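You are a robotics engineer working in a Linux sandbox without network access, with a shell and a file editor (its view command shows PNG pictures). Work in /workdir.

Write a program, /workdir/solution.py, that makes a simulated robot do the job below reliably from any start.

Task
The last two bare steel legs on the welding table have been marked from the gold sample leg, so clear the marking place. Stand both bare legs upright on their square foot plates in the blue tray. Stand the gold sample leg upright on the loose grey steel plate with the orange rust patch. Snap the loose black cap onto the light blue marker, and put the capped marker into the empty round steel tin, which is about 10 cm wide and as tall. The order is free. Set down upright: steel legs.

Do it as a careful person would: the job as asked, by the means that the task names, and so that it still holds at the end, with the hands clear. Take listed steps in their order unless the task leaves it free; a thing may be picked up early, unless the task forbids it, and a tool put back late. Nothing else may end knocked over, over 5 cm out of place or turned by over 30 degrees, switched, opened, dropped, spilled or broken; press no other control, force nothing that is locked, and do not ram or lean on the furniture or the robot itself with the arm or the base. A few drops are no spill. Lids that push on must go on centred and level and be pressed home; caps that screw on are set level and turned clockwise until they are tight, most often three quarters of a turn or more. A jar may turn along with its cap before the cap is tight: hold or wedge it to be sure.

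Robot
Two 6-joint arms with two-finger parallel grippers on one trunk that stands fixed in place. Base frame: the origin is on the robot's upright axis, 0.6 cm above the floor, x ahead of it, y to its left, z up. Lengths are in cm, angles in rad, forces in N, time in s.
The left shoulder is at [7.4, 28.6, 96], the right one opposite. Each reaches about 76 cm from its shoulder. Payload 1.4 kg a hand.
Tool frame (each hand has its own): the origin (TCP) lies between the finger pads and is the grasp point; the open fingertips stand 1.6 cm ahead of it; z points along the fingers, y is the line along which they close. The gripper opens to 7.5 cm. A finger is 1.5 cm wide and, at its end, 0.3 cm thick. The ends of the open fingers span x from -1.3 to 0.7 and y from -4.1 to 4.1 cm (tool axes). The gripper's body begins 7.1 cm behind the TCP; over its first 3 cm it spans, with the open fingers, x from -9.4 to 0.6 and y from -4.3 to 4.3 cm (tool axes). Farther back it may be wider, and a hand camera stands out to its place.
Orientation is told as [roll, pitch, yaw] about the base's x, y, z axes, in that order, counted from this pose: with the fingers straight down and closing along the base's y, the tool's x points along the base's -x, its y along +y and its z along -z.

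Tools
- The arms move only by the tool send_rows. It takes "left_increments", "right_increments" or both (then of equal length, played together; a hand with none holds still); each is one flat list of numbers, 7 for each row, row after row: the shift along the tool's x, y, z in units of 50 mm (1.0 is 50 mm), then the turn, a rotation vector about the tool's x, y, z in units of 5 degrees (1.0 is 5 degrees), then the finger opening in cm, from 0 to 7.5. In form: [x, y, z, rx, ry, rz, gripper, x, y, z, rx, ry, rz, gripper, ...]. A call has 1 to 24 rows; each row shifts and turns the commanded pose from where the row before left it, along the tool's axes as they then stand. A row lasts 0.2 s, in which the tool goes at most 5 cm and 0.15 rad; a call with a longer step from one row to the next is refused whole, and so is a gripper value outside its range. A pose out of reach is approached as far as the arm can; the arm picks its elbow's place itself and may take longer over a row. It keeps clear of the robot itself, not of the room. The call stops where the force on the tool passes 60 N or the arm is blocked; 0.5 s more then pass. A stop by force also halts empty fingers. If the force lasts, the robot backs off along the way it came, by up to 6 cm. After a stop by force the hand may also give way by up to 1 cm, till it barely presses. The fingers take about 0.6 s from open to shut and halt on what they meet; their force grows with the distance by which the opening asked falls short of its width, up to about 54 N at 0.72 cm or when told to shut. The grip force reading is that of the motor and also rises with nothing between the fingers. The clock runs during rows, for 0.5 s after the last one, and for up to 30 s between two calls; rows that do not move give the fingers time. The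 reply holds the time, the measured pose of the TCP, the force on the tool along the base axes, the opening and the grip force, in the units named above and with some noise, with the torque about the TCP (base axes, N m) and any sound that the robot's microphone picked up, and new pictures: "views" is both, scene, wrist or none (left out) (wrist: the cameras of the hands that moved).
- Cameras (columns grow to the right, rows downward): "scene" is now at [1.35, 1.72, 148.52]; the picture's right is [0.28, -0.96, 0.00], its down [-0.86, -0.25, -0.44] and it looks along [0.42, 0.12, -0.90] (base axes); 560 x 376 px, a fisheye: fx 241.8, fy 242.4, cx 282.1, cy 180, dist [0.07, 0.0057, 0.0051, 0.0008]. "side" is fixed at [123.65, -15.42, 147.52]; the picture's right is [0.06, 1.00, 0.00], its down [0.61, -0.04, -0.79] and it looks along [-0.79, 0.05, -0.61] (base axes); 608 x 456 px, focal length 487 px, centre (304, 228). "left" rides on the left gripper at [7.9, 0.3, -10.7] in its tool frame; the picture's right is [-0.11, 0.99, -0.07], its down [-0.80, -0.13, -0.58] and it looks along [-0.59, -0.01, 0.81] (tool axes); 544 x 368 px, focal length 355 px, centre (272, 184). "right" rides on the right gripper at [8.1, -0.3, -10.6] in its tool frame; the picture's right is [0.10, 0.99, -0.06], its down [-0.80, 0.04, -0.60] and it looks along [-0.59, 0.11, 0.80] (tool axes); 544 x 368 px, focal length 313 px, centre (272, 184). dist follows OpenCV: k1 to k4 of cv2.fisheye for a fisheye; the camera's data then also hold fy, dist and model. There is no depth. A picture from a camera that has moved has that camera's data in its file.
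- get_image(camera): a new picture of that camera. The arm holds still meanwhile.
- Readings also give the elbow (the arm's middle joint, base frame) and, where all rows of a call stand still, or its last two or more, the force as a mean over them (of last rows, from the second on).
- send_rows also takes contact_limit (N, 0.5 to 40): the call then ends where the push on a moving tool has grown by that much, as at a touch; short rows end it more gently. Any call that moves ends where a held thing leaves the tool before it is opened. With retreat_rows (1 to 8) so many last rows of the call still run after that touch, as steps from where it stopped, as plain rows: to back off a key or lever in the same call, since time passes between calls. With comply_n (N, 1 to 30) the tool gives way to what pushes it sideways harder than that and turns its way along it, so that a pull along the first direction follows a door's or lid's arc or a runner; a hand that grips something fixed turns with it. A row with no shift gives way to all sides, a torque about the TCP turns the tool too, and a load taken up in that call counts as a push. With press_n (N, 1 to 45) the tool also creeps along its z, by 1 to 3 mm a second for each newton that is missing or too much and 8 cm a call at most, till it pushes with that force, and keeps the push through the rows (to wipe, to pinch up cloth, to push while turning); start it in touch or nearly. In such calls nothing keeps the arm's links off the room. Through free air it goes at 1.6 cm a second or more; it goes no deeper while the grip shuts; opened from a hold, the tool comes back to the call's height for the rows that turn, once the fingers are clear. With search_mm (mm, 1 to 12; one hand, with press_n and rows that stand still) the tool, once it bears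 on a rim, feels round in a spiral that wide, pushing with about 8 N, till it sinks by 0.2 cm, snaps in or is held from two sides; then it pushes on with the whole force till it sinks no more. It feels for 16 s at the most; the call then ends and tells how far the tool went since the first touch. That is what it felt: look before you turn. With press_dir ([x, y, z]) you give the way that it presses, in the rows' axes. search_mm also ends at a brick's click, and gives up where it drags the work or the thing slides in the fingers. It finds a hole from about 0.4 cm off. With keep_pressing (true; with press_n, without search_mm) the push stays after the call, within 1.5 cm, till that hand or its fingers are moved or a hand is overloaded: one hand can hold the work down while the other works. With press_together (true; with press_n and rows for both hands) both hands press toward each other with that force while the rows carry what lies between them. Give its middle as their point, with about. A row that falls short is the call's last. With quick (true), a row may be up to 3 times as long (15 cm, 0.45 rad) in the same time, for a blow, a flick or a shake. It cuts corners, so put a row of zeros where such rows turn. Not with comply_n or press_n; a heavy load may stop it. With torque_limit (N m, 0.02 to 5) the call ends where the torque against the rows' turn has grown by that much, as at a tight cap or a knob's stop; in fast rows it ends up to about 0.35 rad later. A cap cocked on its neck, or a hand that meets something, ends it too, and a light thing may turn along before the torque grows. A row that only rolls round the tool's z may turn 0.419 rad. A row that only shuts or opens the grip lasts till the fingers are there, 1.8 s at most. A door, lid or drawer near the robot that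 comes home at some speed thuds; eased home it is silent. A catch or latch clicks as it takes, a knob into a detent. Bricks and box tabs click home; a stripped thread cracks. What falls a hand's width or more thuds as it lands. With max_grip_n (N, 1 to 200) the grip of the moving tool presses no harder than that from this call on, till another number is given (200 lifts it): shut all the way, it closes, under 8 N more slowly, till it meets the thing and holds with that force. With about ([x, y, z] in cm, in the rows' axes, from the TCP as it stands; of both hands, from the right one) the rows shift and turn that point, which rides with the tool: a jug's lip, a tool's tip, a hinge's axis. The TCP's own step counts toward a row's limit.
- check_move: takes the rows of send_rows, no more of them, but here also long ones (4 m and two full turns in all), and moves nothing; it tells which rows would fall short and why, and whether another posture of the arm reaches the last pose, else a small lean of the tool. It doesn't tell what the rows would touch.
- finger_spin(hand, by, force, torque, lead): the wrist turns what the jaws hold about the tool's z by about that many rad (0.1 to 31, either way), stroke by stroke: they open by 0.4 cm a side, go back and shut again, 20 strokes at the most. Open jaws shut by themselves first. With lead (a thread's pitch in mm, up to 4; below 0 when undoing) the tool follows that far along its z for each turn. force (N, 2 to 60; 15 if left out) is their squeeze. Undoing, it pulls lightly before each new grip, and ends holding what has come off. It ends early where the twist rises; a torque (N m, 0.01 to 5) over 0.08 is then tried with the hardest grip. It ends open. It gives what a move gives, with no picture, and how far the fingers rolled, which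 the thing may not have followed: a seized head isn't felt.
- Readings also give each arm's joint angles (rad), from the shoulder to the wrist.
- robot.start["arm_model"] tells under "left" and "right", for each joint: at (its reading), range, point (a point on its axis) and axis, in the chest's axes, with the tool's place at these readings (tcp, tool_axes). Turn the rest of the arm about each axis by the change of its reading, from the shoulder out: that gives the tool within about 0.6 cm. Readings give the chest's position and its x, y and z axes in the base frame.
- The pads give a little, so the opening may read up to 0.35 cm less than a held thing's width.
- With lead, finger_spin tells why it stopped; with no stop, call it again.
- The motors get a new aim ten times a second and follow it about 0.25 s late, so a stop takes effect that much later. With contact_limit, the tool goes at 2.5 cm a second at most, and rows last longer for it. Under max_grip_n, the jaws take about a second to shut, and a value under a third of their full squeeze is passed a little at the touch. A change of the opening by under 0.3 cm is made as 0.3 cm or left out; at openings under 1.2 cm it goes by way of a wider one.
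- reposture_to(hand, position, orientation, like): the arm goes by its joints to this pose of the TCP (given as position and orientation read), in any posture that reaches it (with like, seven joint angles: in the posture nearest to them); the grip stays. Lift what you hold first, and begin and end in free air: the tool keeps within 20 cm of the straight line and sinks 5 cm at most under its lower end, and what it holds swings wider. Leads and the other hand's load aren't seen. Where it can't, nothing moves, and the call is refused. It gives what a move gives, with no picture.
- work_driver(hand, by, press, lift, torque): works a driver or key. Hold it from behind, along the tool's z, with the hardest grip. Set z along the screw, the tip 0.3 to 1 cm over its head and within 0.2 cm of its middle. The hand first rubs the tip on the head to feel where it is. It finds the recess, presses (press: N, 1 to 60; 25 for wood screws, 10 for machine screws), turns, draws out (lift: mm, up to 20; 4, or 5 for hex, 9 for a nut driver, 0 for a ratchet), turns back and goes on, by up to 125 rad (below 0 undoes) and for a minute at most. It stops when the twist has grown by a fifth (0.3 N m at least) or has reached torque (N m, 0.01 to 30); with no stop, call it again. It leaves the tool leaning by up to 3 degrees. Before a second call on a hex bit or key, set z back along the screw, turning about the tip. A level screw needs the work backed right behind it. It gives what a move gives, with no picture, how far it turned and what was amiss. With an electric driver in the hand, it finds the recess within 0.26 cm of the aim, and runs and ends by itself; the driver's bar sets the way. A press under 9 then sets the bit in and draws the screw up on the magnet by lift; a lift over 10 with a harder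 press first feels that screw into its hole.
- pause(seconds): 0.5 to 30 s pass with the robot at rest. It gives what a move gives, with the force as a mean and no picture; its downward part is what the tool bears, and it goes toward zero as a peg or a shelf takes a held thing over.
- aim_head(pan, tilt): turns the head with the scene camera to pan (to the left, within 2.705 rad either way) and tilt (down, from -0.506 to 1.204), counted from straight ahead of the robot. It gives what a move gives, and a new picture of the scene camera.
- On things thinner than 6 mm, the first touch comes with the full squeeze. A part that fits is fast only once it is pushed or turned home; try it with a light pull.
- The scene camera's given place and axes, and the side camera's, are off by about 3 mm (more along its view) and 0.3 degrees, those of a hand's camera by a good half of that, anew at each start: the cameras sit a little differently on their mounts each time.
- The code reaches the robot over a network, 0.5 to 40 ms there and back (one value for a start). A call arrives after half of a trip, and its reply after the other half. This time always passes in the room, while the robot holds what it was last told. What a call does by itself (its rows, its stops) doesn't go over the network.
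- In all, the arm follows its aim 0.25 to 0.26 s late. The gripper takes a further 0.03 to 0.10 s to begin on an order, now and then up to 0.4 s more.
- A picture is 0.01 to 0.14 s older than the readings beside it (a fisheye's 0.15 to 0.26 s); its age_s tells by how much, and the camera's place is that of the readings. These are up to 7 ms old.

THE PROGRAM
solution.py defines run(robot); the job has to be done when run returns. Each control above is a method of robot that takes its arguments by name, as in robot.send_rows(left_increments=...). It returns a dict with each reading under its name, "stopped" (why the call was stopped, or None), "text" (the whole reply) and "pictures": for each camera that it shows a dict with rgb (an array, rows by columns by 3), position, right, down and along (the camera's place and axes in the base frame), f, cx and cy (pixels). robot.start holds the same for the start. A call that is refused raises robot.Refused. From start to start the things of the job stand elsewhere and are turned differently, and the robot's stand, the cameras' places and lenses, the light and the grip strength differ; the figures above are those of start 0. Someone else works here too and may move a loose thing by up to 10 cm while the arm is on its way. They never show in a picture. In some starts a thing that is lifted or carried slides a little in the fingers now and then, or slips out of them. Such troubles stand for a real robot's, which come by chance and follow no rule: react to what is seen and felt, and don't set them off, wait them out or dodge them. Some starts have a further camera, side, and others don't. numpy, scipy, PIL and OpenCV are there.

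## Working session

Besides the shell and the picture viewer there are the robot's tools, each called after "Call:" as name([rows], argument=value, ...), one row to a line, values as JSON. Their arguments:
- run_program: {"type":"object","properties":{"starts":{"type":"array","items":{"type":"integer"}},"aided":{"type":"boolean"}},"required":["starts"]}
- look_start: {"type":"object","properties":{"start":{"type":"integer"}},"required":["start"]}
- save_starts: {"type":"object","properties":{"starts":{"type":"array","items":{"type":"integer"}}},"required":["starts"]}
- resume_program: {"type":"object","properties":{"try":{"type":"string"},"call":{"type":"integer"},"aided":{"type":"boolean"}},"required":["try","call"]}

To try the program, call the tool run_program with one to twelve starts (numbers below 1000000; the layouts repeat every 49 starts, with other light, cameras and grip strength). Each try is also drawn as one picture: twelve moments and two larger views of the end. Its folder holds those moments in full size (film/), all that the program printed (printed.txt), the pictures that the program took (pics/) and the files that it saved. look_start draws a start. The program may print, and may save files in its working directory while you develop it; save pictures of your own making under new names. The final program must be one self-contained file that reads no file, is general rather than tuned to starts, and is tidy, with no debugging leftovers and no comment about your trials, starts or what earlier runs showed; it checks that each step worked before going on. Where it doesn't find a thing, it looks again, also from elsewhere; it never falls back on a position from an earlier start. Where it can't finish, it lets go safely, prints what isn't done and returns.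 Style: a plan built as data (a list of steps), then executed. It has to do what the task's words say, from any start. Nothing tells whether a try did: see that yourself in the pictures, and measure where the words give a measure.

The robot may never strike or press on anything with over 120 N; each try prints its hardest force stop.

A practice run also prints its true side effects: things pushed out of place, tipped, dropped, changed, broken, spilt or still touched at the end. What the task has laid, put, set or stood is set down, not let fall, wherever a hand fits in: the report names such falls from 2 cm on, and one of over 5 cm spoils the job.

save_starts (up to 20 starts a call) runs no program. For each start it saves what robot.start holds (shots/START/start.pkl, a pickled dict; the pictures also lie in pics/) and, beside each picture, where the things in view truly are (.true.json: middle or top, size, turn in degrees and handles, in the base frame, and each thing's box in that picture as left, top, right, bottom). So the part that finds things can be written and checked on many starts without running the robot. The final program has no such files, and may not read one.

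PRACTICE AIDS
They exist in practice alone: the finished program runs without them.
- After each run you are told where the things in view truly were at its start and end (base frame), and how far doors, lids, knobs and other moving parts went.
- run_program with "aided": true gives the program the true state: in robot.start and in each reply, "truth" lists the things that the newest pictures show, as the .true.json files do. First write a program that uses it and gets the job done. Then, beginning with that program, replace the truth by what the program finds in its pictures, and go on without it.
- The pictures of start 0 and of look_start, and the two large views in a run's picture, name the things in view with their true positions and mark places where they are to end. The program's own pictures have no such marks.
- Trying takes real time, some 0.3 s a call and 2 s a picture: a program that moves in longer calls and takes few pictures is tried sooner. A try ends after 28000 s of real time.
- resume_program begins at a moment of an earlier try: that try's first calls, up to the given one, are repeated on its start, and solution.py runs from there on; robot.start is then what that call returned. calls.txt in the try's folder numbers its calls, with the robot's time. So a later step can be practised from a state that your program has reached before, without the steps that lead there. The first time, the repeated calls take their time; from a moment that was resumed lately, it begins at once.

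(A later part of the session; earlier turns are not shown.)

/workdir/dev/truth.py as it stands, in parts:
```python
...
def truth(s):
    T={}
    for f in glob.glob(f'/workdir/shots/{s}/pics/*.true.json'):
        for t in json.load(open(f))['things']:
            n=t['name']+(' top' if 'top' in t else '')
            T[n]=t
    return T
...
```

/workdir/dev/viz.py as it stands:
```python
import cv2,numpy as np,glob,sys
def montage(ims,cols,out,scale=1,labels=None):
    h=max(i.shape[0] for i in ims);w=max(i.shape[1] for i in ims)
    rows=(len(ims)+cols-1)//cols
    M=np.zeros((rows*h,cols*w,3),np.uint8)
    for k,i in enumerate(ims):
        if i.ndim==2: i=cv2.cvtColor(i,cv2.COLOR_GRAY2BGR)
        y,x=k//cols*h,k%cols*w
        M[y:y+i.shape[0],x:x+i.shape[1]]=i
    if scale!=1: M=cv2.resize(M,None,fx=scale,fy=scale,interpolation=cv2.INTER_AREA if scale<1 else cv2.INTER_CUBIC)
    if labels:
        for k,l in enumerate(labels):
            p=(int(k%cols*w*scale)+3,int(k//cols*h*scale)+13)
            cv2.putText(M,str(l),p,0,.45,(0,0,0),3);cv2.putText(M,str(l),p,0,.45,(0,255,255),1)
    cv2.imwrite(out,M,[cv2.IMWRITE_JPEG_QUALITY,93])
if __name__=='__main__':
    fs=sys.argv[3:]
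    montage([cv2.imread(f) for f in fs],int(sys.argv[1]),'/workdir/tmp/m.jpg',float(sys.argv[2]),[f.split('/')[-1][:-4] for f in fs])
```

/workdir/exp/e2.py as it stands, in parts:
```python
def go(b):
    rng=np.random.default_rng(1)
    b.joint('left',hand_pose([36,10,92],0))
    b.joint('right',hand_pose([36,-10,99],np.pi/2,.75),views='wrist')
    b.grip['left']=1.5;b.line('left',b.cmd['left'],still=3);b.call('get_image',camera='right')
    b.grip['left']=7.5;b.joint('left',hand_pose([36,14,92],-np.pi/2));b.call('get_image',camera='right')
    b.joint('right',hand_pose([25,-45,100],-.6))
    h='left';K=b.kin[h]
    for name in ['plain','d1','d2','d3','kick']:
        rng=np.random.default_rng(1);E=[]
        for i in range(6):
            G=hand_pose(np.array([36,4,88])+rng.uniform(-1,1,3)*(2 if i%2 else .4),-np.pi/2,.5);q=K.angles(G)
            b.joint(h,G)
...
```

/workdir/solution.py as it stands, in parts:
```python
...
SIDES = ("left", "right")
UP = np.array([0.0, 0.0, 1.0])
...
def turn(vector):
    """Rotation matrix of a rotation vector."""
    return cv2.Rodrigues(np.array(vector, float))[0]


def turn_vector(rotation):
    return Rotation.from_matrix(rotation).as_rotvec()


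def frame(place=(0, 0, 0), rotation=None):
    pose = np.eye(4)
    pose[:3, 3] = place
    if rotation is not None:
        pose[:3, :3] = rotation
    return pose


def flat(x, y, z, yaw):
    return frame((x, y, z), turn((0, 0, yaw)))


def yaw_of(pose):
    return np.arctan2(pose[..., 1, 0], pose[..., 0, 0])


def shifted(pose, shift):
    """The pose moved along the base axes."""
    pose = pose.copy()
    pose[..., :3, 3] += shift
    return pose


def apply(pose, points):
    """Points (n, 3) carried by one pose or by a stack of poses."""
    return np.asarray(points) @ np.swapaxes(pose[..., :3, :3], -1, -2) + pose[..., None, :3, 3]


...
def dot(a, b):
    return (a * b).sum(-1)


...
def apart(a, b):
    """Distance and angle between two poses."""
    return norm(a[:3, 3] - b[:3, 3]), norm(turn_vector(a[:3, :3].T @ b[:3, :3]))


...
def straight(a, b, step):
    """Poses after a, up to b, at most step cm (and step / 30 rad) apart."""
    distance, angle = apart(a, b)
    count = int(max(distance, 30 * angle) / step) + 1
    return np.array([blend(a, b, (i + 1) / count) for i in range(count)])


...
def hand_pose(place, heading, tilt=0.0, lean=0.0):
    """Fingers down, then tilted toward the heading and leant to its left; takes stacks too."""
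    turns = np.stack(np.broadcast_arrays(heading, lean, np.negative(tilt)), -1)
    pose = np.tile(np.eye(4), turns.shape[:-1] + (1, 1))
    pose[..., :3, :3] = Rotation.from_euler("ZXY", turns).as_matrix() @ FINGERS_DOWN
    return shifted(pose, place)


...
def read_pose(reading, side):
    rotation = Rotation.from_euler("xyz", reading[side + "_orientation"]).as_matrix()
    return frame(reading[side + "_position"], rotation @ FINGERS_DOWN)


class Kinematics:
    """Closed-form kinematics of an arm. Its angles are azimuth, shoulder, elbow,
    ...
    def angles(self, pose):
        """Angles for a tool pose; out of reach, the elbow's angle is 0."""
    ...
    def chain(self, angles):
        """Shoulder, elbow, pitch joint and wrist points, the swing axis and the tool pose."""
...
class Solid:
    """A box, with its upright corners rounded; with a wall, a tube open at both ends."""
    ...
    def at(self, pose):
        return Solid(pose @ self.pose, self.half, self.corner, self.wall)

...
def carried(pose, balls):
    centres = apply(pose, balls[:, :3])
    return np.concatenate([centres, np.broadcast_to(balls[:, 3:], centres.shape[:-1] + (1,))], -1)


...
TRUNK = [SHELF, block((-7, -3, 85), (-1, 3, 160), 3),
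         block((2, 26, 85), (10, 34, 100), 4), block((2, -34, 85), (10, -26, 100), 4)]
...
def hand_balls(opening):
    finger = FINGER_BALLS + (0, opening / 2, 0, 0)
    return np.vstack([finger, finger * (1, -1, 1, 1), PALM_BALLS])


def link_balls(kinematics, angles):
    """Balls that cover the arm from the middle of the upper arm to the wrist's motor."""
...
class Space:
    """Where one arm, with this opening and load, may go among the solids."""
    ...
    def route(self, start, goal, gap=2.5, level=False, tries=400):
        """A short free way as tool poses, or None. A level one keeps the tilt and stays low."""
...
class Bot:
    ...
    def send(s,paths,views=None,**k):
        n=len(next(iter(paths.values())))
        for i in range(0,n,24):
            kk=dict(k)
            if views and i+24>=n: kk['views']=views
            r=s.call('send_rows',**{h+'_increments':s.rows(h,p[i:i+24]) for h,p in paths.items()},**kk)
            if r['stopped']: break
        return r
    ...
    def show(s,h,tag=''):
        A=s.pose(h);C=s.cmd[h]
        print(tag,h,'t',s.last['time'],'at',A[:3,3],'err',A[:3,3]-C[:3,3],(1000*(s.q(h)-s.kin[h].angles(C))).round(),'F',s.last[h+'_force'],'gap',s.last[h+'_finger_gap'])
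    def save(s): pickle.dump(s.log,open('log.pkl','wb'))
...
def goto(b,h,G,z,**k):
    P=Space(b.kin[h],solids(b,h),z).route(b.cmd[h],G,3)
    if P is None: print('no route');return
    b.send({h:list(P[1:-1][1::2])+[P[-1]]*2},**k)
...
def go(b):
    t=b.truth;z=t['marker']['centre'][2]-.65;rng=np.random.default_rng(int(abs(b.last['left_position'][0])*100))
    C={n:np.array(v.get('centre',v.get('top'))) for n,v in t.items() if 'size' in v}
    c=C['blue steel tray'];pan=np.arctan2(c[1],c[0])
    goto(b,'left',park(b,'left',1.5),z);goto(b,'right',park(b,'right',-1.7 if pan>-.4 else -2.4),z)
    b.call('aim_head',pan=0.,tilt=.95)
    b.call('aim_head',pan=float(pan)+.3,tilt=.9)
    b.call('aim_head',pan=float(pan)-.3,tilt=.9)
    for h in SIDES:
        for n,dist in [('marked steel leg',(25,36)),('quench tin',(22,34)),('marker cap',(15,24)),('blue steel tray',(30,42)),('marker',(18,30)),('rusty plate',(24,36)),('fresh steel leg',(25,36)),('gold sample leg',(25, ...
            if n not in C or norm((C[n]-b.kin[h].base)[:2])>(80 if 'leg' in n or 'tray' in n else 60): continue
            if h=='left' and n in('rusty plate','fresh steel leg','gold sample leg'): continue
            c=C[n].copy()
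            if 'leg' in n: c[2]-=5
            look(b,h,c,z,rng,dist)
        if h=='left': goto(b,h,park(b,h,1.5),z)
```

```bash
cd /workdir && cat > exp/bot3.py <<'E'

import pickle,time
np.set_printoptions(precision=2,suppress=True,linewidth=200)
STIFF=np.array([8000.,8000,8000,1000,1000,1000]);FRIC=np.array([5,14,9,8,8,7])/1000
def torques(K,a,pt,F):
    (sh,el,pi,wr),hinge,P=K.chain(a);ac=np.array([-np.sin(a[0]),np.cos(a[0]),0])
    p=apply(P,[pt])[0]
    return dot(np.array([UP,ac,ac,ac,hinge,P[:3,2]]),np.cross(p-np.array([K.base,sh,el,pi,wr,wr]),F))
class Bot:
    def __init__(s,robot):
        s.r=robot;s.last=robot.start;s.log=[('start',{},robot.start)]
        s.kin={h:Kinematics(robot.start,h) for h in SIDES}
        s.cmd={h:read_pose(s.last,h) for h in SIDES}; s.grip={h:7.5 for h in SIDES}
        s.goal={h:s.q(h) for h in SIDES};s.bias={h:np.zeros(6) for h in SIDES};s.load={h:(0,(0,0,0)) for h in SIDES}
        s.truth={};s.note(robot.start)
    def note(s,r):
        for t in r.get('truth',[]) or []:
            if 'centre' in t or t['name'] not in s.truth: s.truth[t['name']]=t
    def call(s,n,**k):
        r=getattr(s.r,n)(**k);s.log.append((n,dict(k,cmd={h:s.cmd[h].copy() for h in s.cmd},goal=dict(s.goal)),r));s.note(r)
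        s.last={**s.last,**r}
        if r.get('stopped'): print('STOP',r['stopped'])
        for kk in r:
            if 'sound' in kk or 'heard' in kk: print('SOUND',kk,r[kk])
        if 'click' in r['text'] or 'thud' in r['text']: print('TEXT',[l for l in r['text'].split('\n') if 'click' in l or 'thud' in l])
        return r
    def pose(s,h): return read_pose(s.last,h)
    def want(s,h): return s.kin[h].pose(s.goal[h])
    def q(s,h): return s.kin[h].angles(s.pose(h))
    def rows(s,h,path):
        out=[]
        for G in path:
            D=inv(s.cmd[h])@G;s.cmd[h]=G
            out+=list(D[:3,3]/5)+list(turn_vector(D[:3,:3])/np.radians(5))+[s.grip[h]]
        return [float(x) for x in out]
    def raw(s,Q,views=None,**k):
        paths={}
        for h,q in Q.items():
            K=s.kin[h];w,c=s.load[h];q=np.array([a+s.bias[h]+torques(K,a,c,w*UP)/STIFF for a in q])
            P=[s.cmd[h],*K.pose(q)];paths[h]=[p for a,b in zip(P,P[1:]) for p in straight(a,b,4.4)]
        n=max(map(len,paths.values()))
        for p in paths.values(): p+=[p[-1]]*(n-len(p))
        for i in range(0,n,24):
            kk=dict(k)
            if views and i+24>=n: kk['views']=views
            r=s.call('send_rows',**{h+'_increments':s.rows(h,p[i:i+24]) for h,p in paths.items()},**kk)
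            if r['stopped']: break
        return r
    def drive(s,h,poses,**k):
        q=s.kin[h].angles(np.array(poses));out=[];lead=np.zeros(6);prev=s.q(h)
        for a in q:
            lead=np.clip(lead+(a-prev)/.003,-1,1);prev=a;out.append(a+.85*FRIC*lead)
        s.goal[h]=q[-1]
        return s.raw({h:out+[out[-1]]*2+[q[-1]]},**k)
    def settle(s,h,n=5,tol=.08):
        for i in range(n):
            d,a=apart(s.pose(h),s.want(h))
            if d<tol and a<.006: break
            e=s.goal[h]-s.q(h);c=s.goal[h]+FRIC*np.clip(e/.0015,-1,1)*(.8+.1*i)
            s.raw({h:[c,c,s.goal[h]]})
        return i
    def line(s,h,G,step=2,**k): return s.drive(h,straight(s.want(h),G,step),**k)
    def fingers(s,h,g,n=5,**k): s.grip[h]=g;return s.raw({h:[s.goal[h]]*n},**k)
    def show(s,h,tag=''):
        A=s.pose(h);C=s.want(h)
        print(tag,h,'t',s.last['time'],'at',A[:3,3],'err',A[:3,3]-C[:3,3],(1000*(s.q(h)-s.goal[h])).round(),'F',s.last[h+'_force'],'gap',s.last[h+'_finger_gap'])
    def thing(s,n):
        t=s.truth[n];y=np.radians(t['yaw'])
        if 'marker' in n: return frame(t['centre'],turn((0,0,y+np.pi/2))@turn((0,np.radians(t['tilt']-90),0)))
        return flat(*np.subtract(t['centre'],[0,0,t['size'][2]/2]),y)
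    def tell(s,*N,cam='side'):
        s.call('get_image',camera=cam);print('   ',' | '.join('%s %s y%s t%s'%(n,s.truth[n]['centre'],s.truth[n]['yaw'],s.truth[n]['tilt']) for n in N))
    def save(s): pickle.dump(s.log,open('log.pkl','wb'))
def solids(b,h,skip=()):
    S=list(TRUNK)
    for n,t in b.truth.items():
        if 'size' not in t or n in skip: continue
        if 'top' in t: c=np.add(t['top'],[0,0,1.7]);sz=[30,24,4]
        else: c=t['centre'];sz=t['size']
        if 'marker' in n: continue
        if 'leg' in n: S+=[x.at(b.thing(n)) for x in LEG_SOLIDS];continue
        S.append(Solid(flat(*c,np.radians(t['yaw'])),np.array(sz)/2))
    o='left' if h=='right' else 'right'
    B=np.vstack([link_balls(b.kin[o],b.q(o)),carried(b.pose(o),hand_balls(b.grip[o]))])
    return S+[Solid(frame(x[:3]),np.full(3,x[3]),x[3]) for x in B]
def goto(b,h,G,z,**k):
    P=Space(b.kin[h],solids(b,h),z,b.grip[h]).route(b.want(h),G,2)
    if P is None: raise Exception('no route')
    b.drive(h,P[1:],**k)
def park(b,h,az):
    K=b.kin[h];return hand_pose(K.base+[27*np.cos(az),27*np.sin(az),5],az,.25)
def pick(b,h,n,x,tilt,z):
    M=b.thing(n);c=apply(M,[(x,0,0)])[0];c[2]=z+.7
    G=hand_pose(c,yaw_of(M),tilt)@frame((0,0,-1.0))
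    b.grip[h]=4;goto(b,h,shifted(G,5*UP),z);b.show(h,'above');b.settle(h);b.show(h,'settled')
    b.line(h,shifted(G,-.5*UP),.8);b.show(h,'down')
    b.line(h,shifted(G,(b.pose(h)[2,3]-G[2,3])*UP));b.fingers(h,0);b.show(h,'shut');b.tell(n)
    b.line(h,shifted(G,4*UP),views='wrist');b.show(h,'up');b.tell(n)
def put(b,h,n,M,route=None):
    G=M@inv(b.thing(n))@b.pose(h)
    if route: goto(b,h,G,route)
    else: b.line(h,G,1)
    b.settle(h);b.tell(n)
def run(robot):
    b=Bot(robot)
    try: go(b)
    finally: b.save()
E
cat > exp/e4.py <<'E'
def go(b):
    z=b.truth['marker']['centre'][2]-.65
    goto(b,'left',park(b,'left',.5),z)
    pick(b,'right','marker',-4,.6,z);m=b.thing('marker')[:3,3];c=b.thing('marker cap')[:3,3]
    mid=np.array([40,c[1]-2,z+9])
    put(b,'right','marker',flat(*(mid+(0,-22,0)),np.pi/2),z)
    pick(b,'left','marker cap',-.3,.6,z)
    put(b,'left','marker cap',flat(*(mid+(0,2.3,0)),-np.pi/2),z)
    for i in range(2): put(b,'left','marker cap',flat(*(mid+(0,2.3,0)),-np.pi/2))
    for i in range(3): put(b,'right','marker',flat(*(mid+(0,-7.3,0)),np.pi/2))
    for cam in ('left','right','scene'): b.call('get_image',camera=cam)
    for i in range(9):
        b.line('right',shifted(b.want('right'),(0,.5,0)),.2);b.show('right','in');b.tell('marker','marker cap')
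    for F in [3,6,9,12,15,18,22,26,30,0,-3,-6,-9,-12,-16,0]:
        for h,sg in(('left',-1),('right',1)): b.bias[h]=torques(b.kin[h],b.goal[h],(0,0,1.),(0,sg*F,0))/STIFF
        b.raw({h:np.linspace(b.kin[h].angles(b.cmd[h])-b.bias[h],b.goal[h],9 if F==0 else 4) for h in SIDES})
        for h in SIDES: b.show(h,F)
        b.tell('marker','marker cap')
        if F==0:
            for cam in ('left','right','scene'): b.call('get_image',camera=cam)
E
cat src/00*.py src/10*.py src/20*.py src/25*.py exp/bot3.py exp/e4.py > solution.py
```

```text
(no output)
```

Call:
run_program(starts=[8,3], aided=true)

```text
start 8: the program ran to its end; ended at 144 s after 127 calls; force stops 0; side effects: marker is still touched; marker/cap is still touched; picture: runs/007_start8/film.png
truly, at the start (base frame, cm): fresh steel leg middle [59.4, -20.6, 80.2], turned -16.0 degrees; blue steel tray top [73.2, -0.7, 71.6], turned 173.0 degrees; marked steel leg middle [55.0, 36.6, 80.2], turned 118.0 degrees; gold sample leg middle [74.2, -25.8, 80.2], turned 27.0 degrees; rusty plate middle [27.9, -19.9, 71.6], turned 83.0 degrees; marker middle [42.5, -6.4, 72.0], turned -69.0 degrees; quench tin middle [37.3, 22.0, 76.3], turned 142.0 degrees; marker cap middle [36.0, 0.0, 72.0], turned -88.0 degrees; tape scrap middle [51.2, -63.5, 71.5], its own corners [[49.5, -62.3, 71.4], [50.8, -65.5, 71.8], [53.0, -64.6, 71.8], [51.7, -61.4, 71.4]], 100% lying open
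truly, at the end (base frame, cm): fresh steel leg middle [59.4, -20.6, 80.2], turned -16.0 degrees; blue steel tray top [73.2, -0.7, 71.6], turned 173.0 degrees; marked steel leg middle [55.0, 36.6, 80.2], turned 118.0 degrees; gold sample leg middle [74.2, -25.8, 80.2], turned 27.0 degrees; rusty plate middle [27.9, -19.9, 71.6], turned 83.0 degrees; marker middle [38.6, -15.4, 77.4], turned -72.0 degrees; quench tin middle [37.5, 25.9, 76.3], turned 130.0 degrees; marker cap middle [37.1, 12.5, 77.6], turned 123.0 degrees; blue steel tray middle [73.2, -0.7, 73.3], turned 173.0 degrees
18
    marker [39.8, -5.4, 79.6] y-7.0 t91 | marker cap [39.5, 1.1, 79.5] y144.0 t86
0 left t 134.2 at [37.11 13.13 78.45] err [-2.72 10.99 -2.54] [ 85. -15.  84. 224. 264. -12.] F [3.8, -2.4, -1.2] gap 1.44
0 right t 134.2 at [ 38.01 -18.03  80.16] err [-1.87 -9.14 -1.6 ] [ -85.  -22.   54.  158. -272.   15.] F [4.3, 2.5, -1.9] gap 1.18
    marker [38.7, -14.6, 77.3] y-70.0 t109 | marker cap [37.3, 11.7, 77.1] y123.0 t68
-3 left t 135.8 at [36.33 14.97 78.39] err [-3.5  12.83 -2.6 ] [102. -20. 100. 265. 302. -20.] F [1.1, -0.8, -1.4] gap 1.44
-3 right t 135.8 at [ 37.39 -19.5   80.01] err [ -2.49 -10.61  -1.75] [ -95.  -26.   68.  181. -322.   27.] F [3.4, 1.5, -1.6] gap 1.18
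    marker [38.1, -16.2, 77.0] y-75.0 t112 | marker cap [36.5, 13.6, 76.9] y123.0 t64
-6 left t 137.1 at [35.6  16.58 78.63] err [-4.23 14.44 -2.36] [114. -31. 113. 306. 344. -31.] F [2.9, -1.6, -1.8] gap 1.44
-6 right t 137.1 at [ 36.72 -21.06  80.04] err [ -3.16 -12.17  -1.72] [-109.  -32.   80.  210. -369.   33.] F [4.0, 1.8, -0.7] gap 1.18
    marker [37.5, -18.0, 76.8] y-80.0 t115 | marker cap [35.8, 15.3, 77.1] y123.0 t61
-9 left t 138.6 at [34.84 18.29 78.77] err [-4.99 16.15 -2.22] [130. -36. 127. 346. 383. -35.] F [2.8, -2.7, -1.6] gap 1.44
-9 right t 138.6 at [ 36.06 -22.54  80.04] err [ -3.82 -13.65  -1.72] [-124.  -33.   89.  240. -412.   42.] F [4.4, 0.1, 0.0] gap 1.18
    marker [36.9, -19.7, 76.7] y-85.0 t119 | marker cap [35.0, 17.2, 77.1] y124.0 t58
-12 left t 140.0 at [34.04 19.88 79.02] err [-5.79 17.74 -1.97] [145. -38. 134. 393. 422. -45.] F [3.0, -2.3, -1.5] gap 1.44
-12 right t 140.0 at [ 35.27 -23.96  80.23] err [ -4.61 -15.07  -1.53] [-138.  -38.   98.  274. -456.   52.] F [-3.1, 1.6, 0.3] gap 1.18
    marker [36.1, -21.1, 76.7] y-88.0 t122 | marker cap [34.2, 18.9, 77.2] y124.0 t54
-16 left t 141.4 at [32.83 22.22 79.5 ] err [-7.   20.08 -1.49] [170. -45. 152. 454. 475. -52.] F [3.3, -2.7, -2.4] gap 1.44
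-16 right t 141.4 at [ 34.52 -25.84  80.63] err [ -5.36 -16.95  -1.13] [-160.  -39.   97.  324. -513.   62.] F [4.0, 1.0, -2.0] gap 1.18
    marker [35.5, -23.3, 76.8] y-92.0 t126 | marker cap [33.0, 21.4, 77.5] y125.0 t49
0 left t 143.8 at [36.82 13.71 78.93] err [-3.01 11.57 -2.06] [ 93. -36.  95. 242. 270. -20.] F [-5.0, 4.1, 0.8] gap 1.44
0 right t 143.8 at [ 37.69 -18.57  80.33] err [-2.19 -9.68 -1.43] [ -89.  -38.   71.  159. -288.   26.] F [-4.4, -1.3, 0.9] gap 1.18
    marker [38.6, -15.4, 77.4] y-72.0 t110 | marker cap [37.1, 12.5, 77.6] y123.0 t67

start 3: the program ran to its end; ended at 145 s after 127 calls; force stops 0; side effects: marker is still touched; marker/cap is still touched; picture: runs/007_start3/film.png
truly, at the start (base frame, cm): fresh steel leg middle [62.1, -25.8, 81.8], turned 20.0 degrees; blue steel tray top [73.6, -1.8, 73.2], turned 118.0 degrees; marked steel leg middle [54.4, 34.8, 81.8], turned 76.0 degrees; gold sample leg middle [74.1, -32.1, 81.8], turned -108.0 degrees; rusty plate middle [36.1, -17.0, 73.2], turned -42.0 degrees; marker middle [43.4, 0.0, 73.6], turned -75.0 degrees; quench tin middle [27.0, 15.8, 77.9], turned -28.0 degrees; marker cap middle [35.7, 5.5, 73.6], turned -91.0 degrees; tape scrap middle [47.1, -58.8, 73.1], its own corners [[45.4, -57.5, 72.9], [46.5, -60.9, 73.4], [48.8, -60.1, 73.4], [47.7, -56.7, 72.9]], 100% lying open
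truly, at the end (base frame, cm): fresh steel leg middle [62.1, -25.8, 81.8], turned 20.0 degrees; blue steel tray top [73.6, -1.8, 73.2], turned 118.0 degrees; marked steel leg middle [54.4, 34.8, 81.8], turned 76.0 degrees; gold sample leg middle [74.1, -32.1, 81.8], turned -108.0 degrees; rusty plate middle [36.1, -17.0, 73.2], turned -42.0 degrees; marker middle [37.0, -14.5, 78.3], turned -86.0 degrees; quench tin middle [27.0, 15.8, 77.9], turned -28.0 degrees; marker cap middle [34.2, 22.4, 83.4], turned 122.0 degrees; blue steel tray middle [73.6, -1.8, 74.9], turned 118.0 degrees; tape scrap middle [47.1, -58.8, 73.1], its own corners [[45.4, -57.5, 72.9], [46.5, -60.9, 73.4], [48.8, -60.1, 73.4], [47.7, -56.7, 72.9]], 100% lying open
10.0 t92 | marker cap [39.4, 6.2, 81.3] y153.0 t81
0 left t 135.0 at [33.6  21.37 83.72] err [-5.42 15.3   0.98] [126. -29.  99. 419. 300. -73.] F [4.5, -5.2, -1.8] gap 1.45
0 right t 135.0 at [ 36.24 -17.19  81.  ] err [ -3.6  -13.64  -2.34] [-138.  -39.  110.  260. -321.   57.] F [3.0, 2.6, -1.9] gap 1.17
    marker [37.1, -13.8, 77.9] y-86.0 t116 | marker cap [34.3, 21.5, 83.2] y122.0 t69
-3 left t 136.5 at [32.56 23.23 84.53] err [-6.46 17.16  1.79] [140. -36. 113. 488. 345. -88.] F [-0.1, -0.9, -1.7] gap 1.45
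-3 right t 136.5 at [ 35.46 -18.53  81.16] err [ -4.38 -14.98  -2.18] [-149.  -48.  123.  293. -358.   73.] F [1.8, 1.8, -1.0] gap 1.17
    marker [36.4, -15.3, 77.9] y-90.0 t119 | marker cap [33.3, 23.4, 84.0] y122.0 t68
-6 left t 137.9 at [31.83 24.75 85.35] err [-7.19 18.68  2.61] [ 156.  -35.  115.  555.  382. -104.] F [2.1, -2.9, 1.6] gap 1.45
-6 right t 137.9 at [ 34.52 -20.11  81.33] err [ -5.32 -16.56  -2.01] [-161.  -55.  137.  334. -403.   88.] F [2.8, 2.3, -1.0] gap 1.17
    marker [35.5, -17.1, 77.8] y-93.0 t123 | marker cap [32.5, 25.1, 84.9] y123.0 t67
-9 left t 139.3 at [30.98 26.4  86.41] err [-8.04 20.33  3.67] [ 172.  -40.  123.  626.  426. -118.] F [2.3, -3.3, -1.1] gap 1.45
-9 right t 139.3 at [ 33.81 -21.52  81.63] err [ -6.03 -17.97  -1.71] [-173.  -64.  150.  367. -446.  100.] F [3.0, 0.5, -0.8] gap 1.17
    marker [34.9, -18.7, 77.9] y-96.0 t126 | marker cap [31.7, 26.7, 85.9] y123.0 t66
-12 left t 140.7 at [29.96 27.84 87.32] err [-9.06 21.77  4.58] [ 184.  -40.  136.  694.  462. -138.] F [2.3, -3.1, -1.2] gap 1.45
-12 right t 140.7 at [ 32.92 -23.11  81.99] err [ -6.92 -19.56  -1.35] [-192.  -70.  160.  410. -485.  112.] F [0.1, 0.9, -0.6] gap 1.17
    marker [34.0, -20.5, 78.2] y-99.0 t130 | marker cap [30.6, 28.3, 86.9] y123.0 t65
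-16 left t 142.0 at [28.74 29.66 88.83] err [-10.28  23.59   6.09] [ 203.  -40.  149.  793.  511. -169.] F [1.0, -0.6, 1.4] gap 1.45
-16 right t 142.0 at [ 31.75 -24.93  82.5 ] err [ -8.09 -21.38  -0.84] [-210.  -74.  172.  464. -538.  127.] F [1.7, 0.6, -2.1] gap 1.17
    marker [32.7, -22.6, 78.4] y-102.0 t134 | marker cap [29.4, 30.2, 88.4] y124.0 t64
0 left t 144.4 at [33.39 22.   83.88] err [-5.63 15.93  1.14] [134. -38. 114. 423. 317. -89.] F [-2.2, 3.0, 0.7] gap 1.45
0 right t 144.4 at [ 35.95 -17.58  81.46] err [ -3.89 -14.03  -1.88] [-140.  -62.  124.  266. -333.   72.] F [-4.0, -1.8, 0.3] gap 1.17
    marker [37.0, -14.5, 78.3] y-86.0 t117 | marker cap [34.2, 22.4, 83.4] y122.0 t70
```

```bash
cd /workdir && cut -c1-190 runs/007_start8/printed.txt | head -75; python3 - <<'E'
import pickle
L=pickle.load(open('/workdir/runs/007_start8/log.pkl','rb'))
seen=set()
import re
for i,(n,k,r) in enumerate(L):
    for l in r['text'].split('\n'):
        key=re.sub(r'[-\d\.]+','',l)[:60]
        if key not in seen: seen.add(key);print(i,l[:300])
E
```

```text
above right t 13.5 at [38.01 -8.02 77.91] err [-0.23  0.02  0.03] [ 5. -3. -4. 17. -2.  2.] F [1.1, 0.8, 0.0] gap 4.0
settled right t 15.8 at [38.24 -8.   77.9 ] err [0.   0.04 0.02] [ 1. -0. -1.  2. -1. -2.] F [1.3, 0.5, 1.6] gap 4.0
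down right t 18.4 at [38.01 -8.2  73.53] err [-0.23 -0.16  1.15] [  2. -47.   6.  49.  -7.   4.] F [-6.6, -3.1, 13.7] gap 4.0
shut right t 21.6 at [38.35 -7.92 73.84] err [0.11 0.12 0.31] [ 1. -8. -5. 12. -1.  1.] F [0.3, 1.5, -0.4] gap 1.19
    marker [42.9, -7.2, 72.0] y-71.0 t90
up right t 23.2 at [37.96 -8.13 76.74] err [-0.28 -0.09 -0.14] [ 1. -1.  7.  1.  4. -3.] F [-1.0, -0.7, -0.4] gap 1.19
    marker [42.5, -7.4, 74.8] y-73.0 t91
    marker [39.1, -23.9, 81.3] y22.0 t86
above left t 37.5 at [35.11 -0.08 77.76] err [-0.03 -0.05 -0.12] [-1.  3.  0. -3. -1. -4.] F [1.5, -1.3, 1.1] gap 4.0
settled left t 43.5 at [35.14 -0.05 77.84] err [ 0.   -0.02 -0.04] [ 0.  1. -0. -1. -1. -1.] F [-2.5, 4.4, 1.1] gap 4.0
down left t 46.0 at [35.17 -0.07 72.7 ] err [ 0.03 -0.04  0.32] [-1. -8. -2. 10.  3. -2.] F [-1.4, 1.0, 2.7] gap 4.0
shut left t 49.1 at [35.15 -0.07 72.71] err [ 0.01 -0.04  0.01] [-1.  1. -1. -0.  1.  4.] F [-0.5, -0.9, 0.3] gap 1.46
    marker cap [36.2, -0.8, 72.1] y-87.0 t90
up left t 50.9 at [35.13 -0.07 76.72] err [-0.01 -0.04 -0.16] [-1.  8. -8.  7.  1. -1.] F [-0.1, -0.5, -0.5] gap 1.46
    marker cap [36.1, -0.8, 76.0] y-89.0 t90
    marker cap [40.2, -0.7, 80.4] y170.0 t89
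    marker cap [40.0, 0.4, 80.5] y175.0 t89
    marker cap [39.8, 0.4, 80.4] y172.0 t88
    marker [39.9, -9.9, 79.7] y-26.0 t92
    marker [39.8, -9.2, 80.6] y14.0 t89
    marker [40.0, -9.4, 80.1] y-7.0 t90
in right t 105.3 at [ 39.98 -12.71  81.77] err [0.1  0.18 0.01] [ 4.  1. -1. -8. -1.  7.] F [2.4, -0.7, -1.2] gap 1.18
    marker [40.2, -8.8, 80.2] y-7.0 t90 | marker cap [39.8, 0.4, 80.4] y170.0 t88
in right t 107.1 at [ 39.89 -12.34  81.84] err [0.01 0.05 0.08] [ 3. -2. -2.  3. -3. -3.] F [0.1, -0.3, 0.1] gap 1.18
    marker [40.1, -8.4, 80.2] y-8.0 t91 | marker cap [39.8, 0.4, 80.4] y170.0 t88
in right t 108.9 at [ 39.81 -11.91  81.73] err [-0.07 -0.02 -0.03] [ 0.  2. -3.  8.  0. -4.] F [-0.7, 0.1, -0.2] gap 1.18
    marker [40.1, -8.0, 80.1] y-8.0 t91 | marker cap [39.8, 0.4, 80.4] y170.0 t88
in right t 110.7 at [ 39.81 -11.33  81.78] err [-0.07  0.06  0.02] [ 0. -1.  2. -1.  4.  2.] F [0.2, -0.7, -0.2] gap 1.18
    marker [40.1, -7.4, 80.2] y-7.0 t90 | marker cap [39.8, 0.4, 80.4] y170.0 t88
in right t 112.5 at [ 39.78 -10.96  81.71] err [-0.1  -0.07 -0.05] [-2.  4. -5. 12.  3. -5.] F [0.0, -0.7, -1.4] gap 1.18
    marker [40.0, -7.1, 80.1] y-8.0 t91 | marker cap [39.8, 0.5, 80.3] y165.0 t87
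in right t 114.2 at [ 39.68 -10.48  81.68] err [-0.2  -0.09 -0.08] [ 0.  0.  1.  8. -0. -5.] F [1.5, -1.1, 0.2] gap 1.18
    marker [39.9, -6.7, 80.0] y-9.0 t91 | marker cap [39.8, 0.8, 80.2] y159.0 t87
in right t 116.0 at [ 39.6  -10.19  81.69] err [-0.28 -0.3  -0.07] [-4. -5.  9.  6.  0. -6.] F [0.3, -1.1, 0.2] gap 1.18
    marker [39.9, -6.4, 80.0] y-9.0 t91 | marker cap [39.8, 0.8, 80.1] y158.0 t87
in right t 117.8 at [39.73 -9.81 81.7 ] err [-0.15 -0.42 -0.06] [-6. -3.  5. 10. -4. -5.] F [-0.7, -2.8, -0.3] gap 1.18
    marker [40.0, -6.1, 80.0] y-10.0 t91 | marker cap [39.9, 1.1, 80.1] y152.0 t86
in right t 119.6 at [39.68 -9.49 81.73] err [-0.2  -0.6  -0.03] [-9. -5.  5. 18. -4. -9.] F [-2.0, -3.8, 1.1] gap 1.18
    marker [40.0, -5.7, 80.0] y-11.0 t91 | marker cap [39.9, 1.3, 80.0] y149.0 t86
3 left t 121.0 at [39.72  2.99 80.72] err [-0.11  0.85 -0.27] [ 7.  0.  1. 26. 19.  8.] F [-1.2, 3.1, -0.2] gap 1.44
3 right t 121.0 at [39.67 -9.29 81.76] err [-0.21 -0.4  -0.  ] [-4. -5.  4. 14. -6. -2.] F [-3.7, -6.2, 1.2] gap 1.18
    marker [40.0, -5.6, 80.0] y-12.0 t91 | marker cap [39.9, 1.4, 80.0] y149.0 t86
6 left t 122.4 at [39.69  2.92 80.74] err [-0.14  0.78 -0.25] [ 6.  0.  0. 26. 17.  7.] F [-2.5, 8.5, 0.2] gap 1.44
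6 right t 122.4 at [39.74 -9.2  81.79] err [-0.14 -0.31  0.03] [-3. -5.  3. 11. -5. -7.] F [0.4, -8.3, -0.8] gap 1.18
    marker [40.0, -5.6, 80.0] y-11.0 t91 | marker cap [39.9, 1.4, 80.0] y149.0 t86
9 left t 123.8 at [39.68  2.81 80.78] err [-0.15  0.67 -0.21] [ 4. -1.  3. 21. 13. 13.] F [-0.8, 10.8, -0.1] gap 1.44
9 right t 123.8 at [39.84 -9.09 81.81] err [-0.04 -0.2   0.05] [ -3.  -4.   2.   8.  -1. -15.] F [-4.6, -10.7, 0.2] gap 1.18
    marker [40.0, -5.6, 80.0] y-10.0 t91 | marker cap [39.9, 1.4, 80.0] y147.0 t86
12 left t 125.2 at [39.69  2.71 80.82] err [-0.14  0.57 -0.17] [ 4. -1.  1. 21. 10. 16.] F [-1.3, 14.7, 1.7] gap 1.44
12 right t 125.2 at [39.91 -9.   81.87] err [ 0.03 -0.11  0.11] [ -2.  -5.   3.   3.  -1. -17.] F [1.2, -13.0, -0.1] gap 1.18
    marker [40.1, -5.6, 80.0] y-10.0 t91 | marker cap [39.9, 1.4, 80.0] y147.0 t86
15 left t 126.5 at [39.66  2.61 80.85] err [-0.17  0.47 -0.14] [ 2. -2.  3. 17.  7. 18.] F [-1.5, 18.5, -0.2] gap 1.44
15 right t 126.5 at [39.97 -8.88 81.91] err [0.09 0.01 0.15] [ -0.  -6.   4.  -2.   2. -24.] F [-2.6, -16.1, -0.7] gap 1.18
    marker [40.1, -5.6, 80.0] y-8.0 t91 | marker cap [39.9, 1.3, 80.0] y147.0 t86
STOP stopped in row 3 (left hand): the arm was blocked (arm near the other arm); the commanded pose is now the measured one
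18 left t 127.7 at [39.5   3.5  80.49] err [-0.33  1.36 -0.5 ] [ 5.  0.  3. 47. 37. 34.] F [0.4, 0.2, -0.3] gap 1.44
18 right t 127.7 at [39.76 -9.6  81.61] err [-0.12 -0.71 -0.15] [ -0.  -5.   4.  22. -31. -37.] F [0.7, -0.6, -0.4] gap 1.18
    marker [40.0, -5.8, 79.8] y-13.0 t92 | marker cap [39.7, 1.7, 79.8] y138.0 t85
22 left t 129.1 at [39.58  2.95 80.68] err [-0.25  0.81 -0.31] [ 3.  3. -4. 39. 17. 33.] F [-5.0, 7.4, 0.6] gap 1.44
22 right t 129.1 at [39.76 -9.14 81.75] err [-0.12 -0.25 -0.01] [  2.  -4.   1.  16. -12. -35.] F [-4.3, -6.4, 0.4] gap 1.18
    marker [39.9, -5.5, 80.0] y-10.0 t91 | marker cap [39.7, 1.4, 79.9] y144.0 t86
26 left t 130.5 at [39.53  2.74 80.61] err [-0.3   0.6  -0.38] [ 3.  8. -9. 41.  1. 55.] F [-6.3, 12.5, -0.4] gap 1.44
26 right t 130.5 at [39.87 -9.   81.66] err [-0.01 -0.11 -0.1 ] [  3.   1.  -1.  12.  -6. -58.] F [-5.6, -11.0, 0.0] gap 1.18
    marker [39.9, -5.5, 79.9] y-8.0 t91 | marker cap [39.7, 1.3, 79.8] y142.0 t86
30 left t 131.9 at [39.31  2.46 80.32] err [-0.52  0.32 -0.67] [ -0.  18. -12.  41. -16.  71.] F [-7.5, 17.8, -1.3] gap 1.44
30 right t 131.9 at [39.88 -8.82 81.44] err [-0.    0.07 -0.32] [  5.  14. -12.  22.   1. -81.] F [-5.2, -13.8, 0.2] gap 1.18
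    marker [39.8, -5.4, 79.6] y-7.0 t91 | marker cap [39.5, 1.1, 79.5] y144.0 t86
0 left t 134.2 at [37.11 13.13 78.45] err [-2.72 10.99 -2.54] [ 85. -15.  84. 224. 264. -12.] F [3.8, -2.4, -1.2] gap 1.44
0 right t 134.2 at [ 38.01 -18.03  80.16] err [-1.87 -9.14 -1.6 ] [ -85.  -22.   54.  158. -272.   15.] F [4.3, 2.5, -1.9] gap 1.18
    marker [38.7, -14.6, 77.3] y-70.0 t109 | marker cap [37.3, 11.7, 77.1] y123.0 t68
-3 left t 135.8 at [36.33 14.97 78.39] err [-3.5  12.83 -2.6 ] [102. -20. 100. 265. 302. -20.] F [1.1, -0.8, -1.4] gap 1.44
-3 right t 135.8 at [ 37.39 -19.5   80.01] err [ -2.49 -10.61  -1.75] [ -95.  -26.   68.  181. -322.   27.] F [3.4, 1.5, -1.6] gap 1.18
    marker [38.1, -16.2, 77.0] y-75.0 t112 | marker cap [36.5, 13.6, 76.9] y123.0 t64
-6 left t 137.1 at [35.6  16.58 78.63] err [-4.23 14.44 -2.36] [114. -31. 113. 306. 344. -31.] F [2.9, -1.6, -1.8] gap 1.44
-6 right t 137.1 at [ 36.72 -21.06  80.04] err [ -3.16 -12.17  -1.72] [-109.  -32.   80.  210. -369.   33.] F [4.0, 1.8, -0.7] gap 1.18
0 time: 0.0
0 left_position: [26.17, 7.82, 100.45]
0 left_orientation: [0.013, 0.0, -0.002]
0 left_force: [0.1, 0.5, 1.2]
0 left_wrist_torque: [0.01, -0.01, 0.01]
0 left_finger_gap: 7.5
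0 left_grip_force: 0.1
0 left_joint angles: [0.738, 0.239, 0.0, 1.461, 1.45, 1.58, 0.737]
0 left_elbow: [12.1, 24.39, 121.71]
0 right_position: [25.53, -47.52, 100.35]
0 right_orientation: [-0.014, 0.0, -0.002]
0 right_force: [0.2, 0.5, -0.4]
0 right_wrist_torque: [-0.01, -0.06, -0.02]
0 right_finger_gap: 7.5
0 right_grip_force: 0.2
0 right_joint angles: [-0.625, 0.089, 0.0, 1.641, 1.405, 1.581, -0.625]
0 right_elbow: [9.49, -32.52, 122.33]
0 chest position: [-0.01, -0.0, 96.0]
0 chest axes: [[1.0, -0.0003, 0.0], [0.0003, 1.0, 0.0], [0.0, 0.0, 1.0]]
0 head pan, tilt: [-0.295, 0.895]
1 left_mean force: [3.08, 0.35, 1.97]
1 right_mean force: [0.24, -0.06, 0.11]
1 left joints allow a turn about the tool's z of: [2.094, -2.094]
3 right joints allow a turn about the tool's z of: [1.92, -2.269]
10 taken
100 stops so far: 1
100 stopped in row 3 (left hand): the arm was blocked (arm near the other arm); the commanded pose is now the measured one
```

```bash
cd /workdir && ls runs/007_start8/pics | grep -v json | tr '\n' ' '; grep -v "^above\|^settled" runs/007_start3/printed.txt | cut -c1-170 | head -60; python3 dev/viz.py 3 1 $(ls runs/007_start8/pics/*_{left,right}.png | sort | sed -n 3,6p) $(ls runs/007_start3/pics/*_{left,right}.png | sort | sed -n 5,6p)
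```

```text
000_left.png 000_right.png 000_scene.png 000_side.png 013_side.png 014_right.png 015_side.png 019_side.png 033_side.png 034_left.png 035_side.png 045_side.png 053_side.png 060_side.png 066_side.png 075_side.png 083_side.png 084_left.png 085_right.png 086_scene.png 088_side.png 090_side.png 092_side.png 095_side.png 097_side.png 099_side.png 101_side.png 104_side.png 106_side.png 108_side.png 110_side.png 112_side.png 115_side.png 117_side.png 119_side.png 121_side.png 123_side.png 126_side.png 128_side.png 129_left.png 130_right.png 131_scene.png 133_side.png 135_side.png 137_side.png 139_side.png 141_side.png 144_side.png 145_left.png 146_right.png 147_scene.png down right t 21.2 at [38.96 -1.23 75.03] err [-0.03 -0.05  1.05] [  0. -32.  -2.  36.  -0.  -5.] F [-5.3, -6.1, 8.3] gap 3.98
shut right t 24.6 at [38.98 -1.25 75.1 ] err [-0.01 -0.07  0.07] [-1. -2. -1.  5.  0. -6.] F [-1.4, -0.3, 1.0] gap 1.21
    marker [43.7, -0.7, 73.6] y-75.0 t90
up right t 26.2 at [39.05 -1.19 78.4 ] err [ 0.06 -0.01 -0.08] [-1.  4. -4.  2.  1. -2.] F [0.8, 1.8, 0.2] gap 1.19
    marker [43.7, -0.6, 76.9] y-75.0 t90
    marker [39.3, -18.5, 82.3] y2.0 t90
down left t 48.8 at [34.58  5.56 74.04] err [-0.26  0.04  0.06] [-5. -7. 10. -1.  3. -5.] F [-2.3, 3.1, 3.0] gap 4.0
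shut left t 52.1 at [34.8   5.44 74.15] err [-0.04 -0.08  0.11] [-3. -4.  1.  1.  1.  2.] F [-0.1, -0.4, 1.4] gap 1.48
    marker cap [35.6, 5.2, 73.7] y-93.0 t90
up left t 53.9 at [34.83  5.39 78.4 ] err [-0.01 -0.13 -0.08] [-3.  6. -6.  4.  2. -4.] F [-0.4, 0.3, -0.4] gap 1.48
    marker cap [35.7, 5.1, 77.9] y-93.0 t90
    marker cap [40.5, 5.5, 81.2] y139.0 t84
    marker cap [39.7, 5.4, 82.4] y152.0 t83
    marker cap [39.6, 5.7, 81.9] y139.0 t82
    marker [40.0, -4.1, 81.6] y-4.0 t91
    marker [40.0, -3.8, 82.0] y4.0 t89
    marker [39.8, -3.9, 81.7] y-5.0 t91
in right t 106.9 at [39.61 -7.59 83.18] err [-0.23 -0.04 -0.16] [ 3. -0.  6. -0. -4.  4.] F [0.0, -0.3, -0.6] gap 1.17
    marker [39.8, -3.4, 81.7] y-6.0 t91 | marker cap [39.6, 5.7, 81.9] y136.0 t82
in right t 108.7 at [39.83 -7.03 83.25] err [-0.01  0.02 -0.09] [ 1.  1.  2. -4. -1. -0.] F [-0.7, 0.3, -1.2] gap 1.17
    marker [40.0, -2.8, 81.8] y-4.0 t90 | marker cap [39.6, 5.7, 81.9] y136.0 t82
in right t 110.5 at [39.78 -6.66 83.29] err [-0.06 -0.11 -0.05] [-1. -1.  3.  0. -3.  3.] F [0.5, 0.6, -0.1] gap 1.17
    marker [40.0, -2.4, 81.8] y-6.0 t91 | marker cap [39.6, 5.7, 81.9] y136.0 t82
in right t 112.2 at [39.88 -6.21 83.28] err [ 0.04 -0.16 -0.06] [-3.  1.  1.  1. -3. -1.] F [-2.4, -0.9, 0.0] gap 1.17
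    marker [40.2, -2.1, 81.8] y-6.0 t91 | marker cap [39.6, 5.7, 81.9] y135.0 t82
in right t 114.0 at [39.86 -6.01 83.2 ] err [ 0.02 -0.46 -0.14] [-7. -1.  4.  6. -7. -4.] F [-1.7, -1.9, 0.1] gap 1.17
    marker [40.2, -1.9, 81.6] y-8.0 t91 | marker cap [39.7, 6.0, 81.9] y134.0 t82
in right t 115.8 at [39.48 -5.66 82.99] err [-0.36 -0.61 -0.35] [ -5.  -1.  11.  12. -10.  -2.] F [-4.9, -2.6, 0.2] gap 1.17
    marker [39.8, -1.6, 81.4] y-10.0 t92 | marker cap [39.7, 6.2, 81.9] y132.0 t82
in right t 117.5 at [39.48 -5.39 82.9 ] err [-0.36 -0.84 -0.44] [-10.  -1.  14.  14.  -6.  -9.] F [-1.8, -3.4, -0.8] gap 1.17
    marker [39.8, -1.3, 81.3] y-10.0 t92 | marker cap [39.7, 6.4, 81.9] y131.0 t82
in right t 119.3 at [39.58 -5.06 82.87] err [-0.26 -1.01 -0.47] [-15.   5.   4.  28.  -6. -10.] F [-0.1, -3.6, -1.6] gap 1.17
    marker [39.9, -1.1, 81.2] y-12.0 t92 | marker cap [39.9, 6.9, 82.0] y129.0 t82
in right t 121.1 at [39.47 -4.98 82.83] err [-0.37 -1.43 -0.51] [-19.  -1.  11.  34. -14.  -4.] F [0.3, -4.7, 0.4] gap 1.17
    marker [39.8, -1.0, 81.1] y-16.0 t93 | marker cap [39.8, 7.2, 81.9] y128.0 t81
3 left t 122.5 at [38.86  7.1  82.49] err [-0.16  1.03 -0.25] [ 13.   0.   7.  22.  13. -20.] F [-1.6, 7.9, 0.0] gap 1.45
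3 right t 122.5 at [39.63 -4.77 82.88] err [-0.21 -1.22 -0.46] [-18.  -2.  15.  18.  -9.  -5.] F [1.9, -6.3, 0.6] gap 1.17
    marker [40.0, -0.9, 81.2] y-14.0 t92 | marker cap [39.8, 7.1, 81.9] y132.0 t82
6 left t 123.9 at [38.84  6.89 82.51] err [-0.18  0.82 -0.23] [ 13.  -2.   8.  17.   7. -32.] F [-4.0, 13.1, -1.1] gap 1.45
6 right t 123.9 at [39.7  -4.64 82.95] err [-0.14 -1.09 -0.39] [-17.  -3.  14.  13.  -7.  -2.] F [-0.8, -11.6, -0.7] gap 1.17
    marker [40.1, -0.8, 81.2] y-12.0 t92 | marker cap [39.8, 7.0, 81.9] y135.0 t82
STOP stopped in row 3 (left hand): the arm was blocked (hand on the other arm); the commanded pose is now the measured one
9 left t 124.9 at [38.69  7.44 82.45] err [-0.33  1.37 -0.29] [ 14.   0.   7.  36.  24. -33.] F [0.1, -0.4, 0.8] gap 1.45
9 right t 124.9 at [39.54 -5.12 82.73] err [-0.3  -1.57 -0.61] [-18.  -1.  14.  31. -26.  -5.] F [1.1, -0.6, 0.1] gap 1.17
    marker [39.9, -1.1, 81.0] y-17.0 t93 | marker cap [39.5, 7.2, 81.8] y134.0 t81
12 left t 126.3 at [38.69  6.84 82.4 ] err [-0.33  0.77 -0.34] [ 14.  -0.   8.  21.  -1. -43.] F [-2.3, 5.9, -0.1] gap 1.45
12 right t 126.3 at [39.59 -4.94 82.83] err [-0.25 -1.39 -0.51] [-22.  -2.  15.  24.  -7.  -9.] F [-6.4, -7.2, -0.5] gap 1.17
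    marker [39.9, -1.0, 81.2] y-13.0 t92 | marker cap [39.6, 6.7, 81.7] y140.0 t81
15 left t 127.7 at [38.78  6.48 82.42] err [-0.24  0.41 -0.32] [ 15.  -1.   7.  11. -16. -54.] F [-0.1, 8.9, 0.0] gap 1.45
15 right t 127.7 at [39.77 -4.7  82.96] err [-0.07 -1.15 -0.38] [-25.  -1.  14.  14.   9. -13.] F [0.8, -8.0, -1.1] gap 1.17
    marker [40.1, -0.8, 81.3] y-9.0 t91 | marker cap [39.7, 6.5, 81.7] y146.0 t82
18 left t 128.8 at [38.77  6.39 82.41] err [-0.25  0.32 -0.33] [ 16.  -1.   8.   8. -22. -58.] F [-2.6, 10.7, 0.6] gap 1.45
18 right t 128.8 at [39.8  -4.61 82.99] err [-0.04 -1.06 -0.35] [-25.  -1.  15.   9.  11. -11.] F [-2.5, -11.2, 0.2] gap 1.17
    marker [40.2, -0.8, 81.4] y-9.0 t91 | marker cap [39.7, 6.4, 81.7] y148.0 t82
STOP stopped in row 3 (left hand): the arm was blocked (hand on the other arm); the commanded pose is now the measured one
22 left t 129.9 at [38.64  6.95 82.35] err [-0.38  0.88 -0.39] [ 17.   2.   4.  30.  -4. -56.] F [0.9, -1.1, 0.4] gap 1.45
22 right t 129.9 at [39.67 -5.12 82.81] err [-0.17 -1.57 -0.53] [-25.  -3.  17.  25. -12. -14.] F [0.5, -0.9, 0.4] gap 1.17
    marker [40.0, -1.0, 81.1] y-13.0 t92 | marker cap [39.4, 6.7, 81.7] y145.0 t81
26 left t 131.3 at [38.54  6.46 82.31] err [-0.48  0.39 -0.43] [ 17.  -0.   7.  18. -27. -62.] F [-4.3, 8.6, 1.0] gap 1.45
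26 right t 131.3 at [39.76 -4.86 82.89] err [-0.08 -1.31 -0.45] [-27.   0.  14.  20.   8. -27.] F [-5.4, -6.9, 1.2] gap 1.17
```

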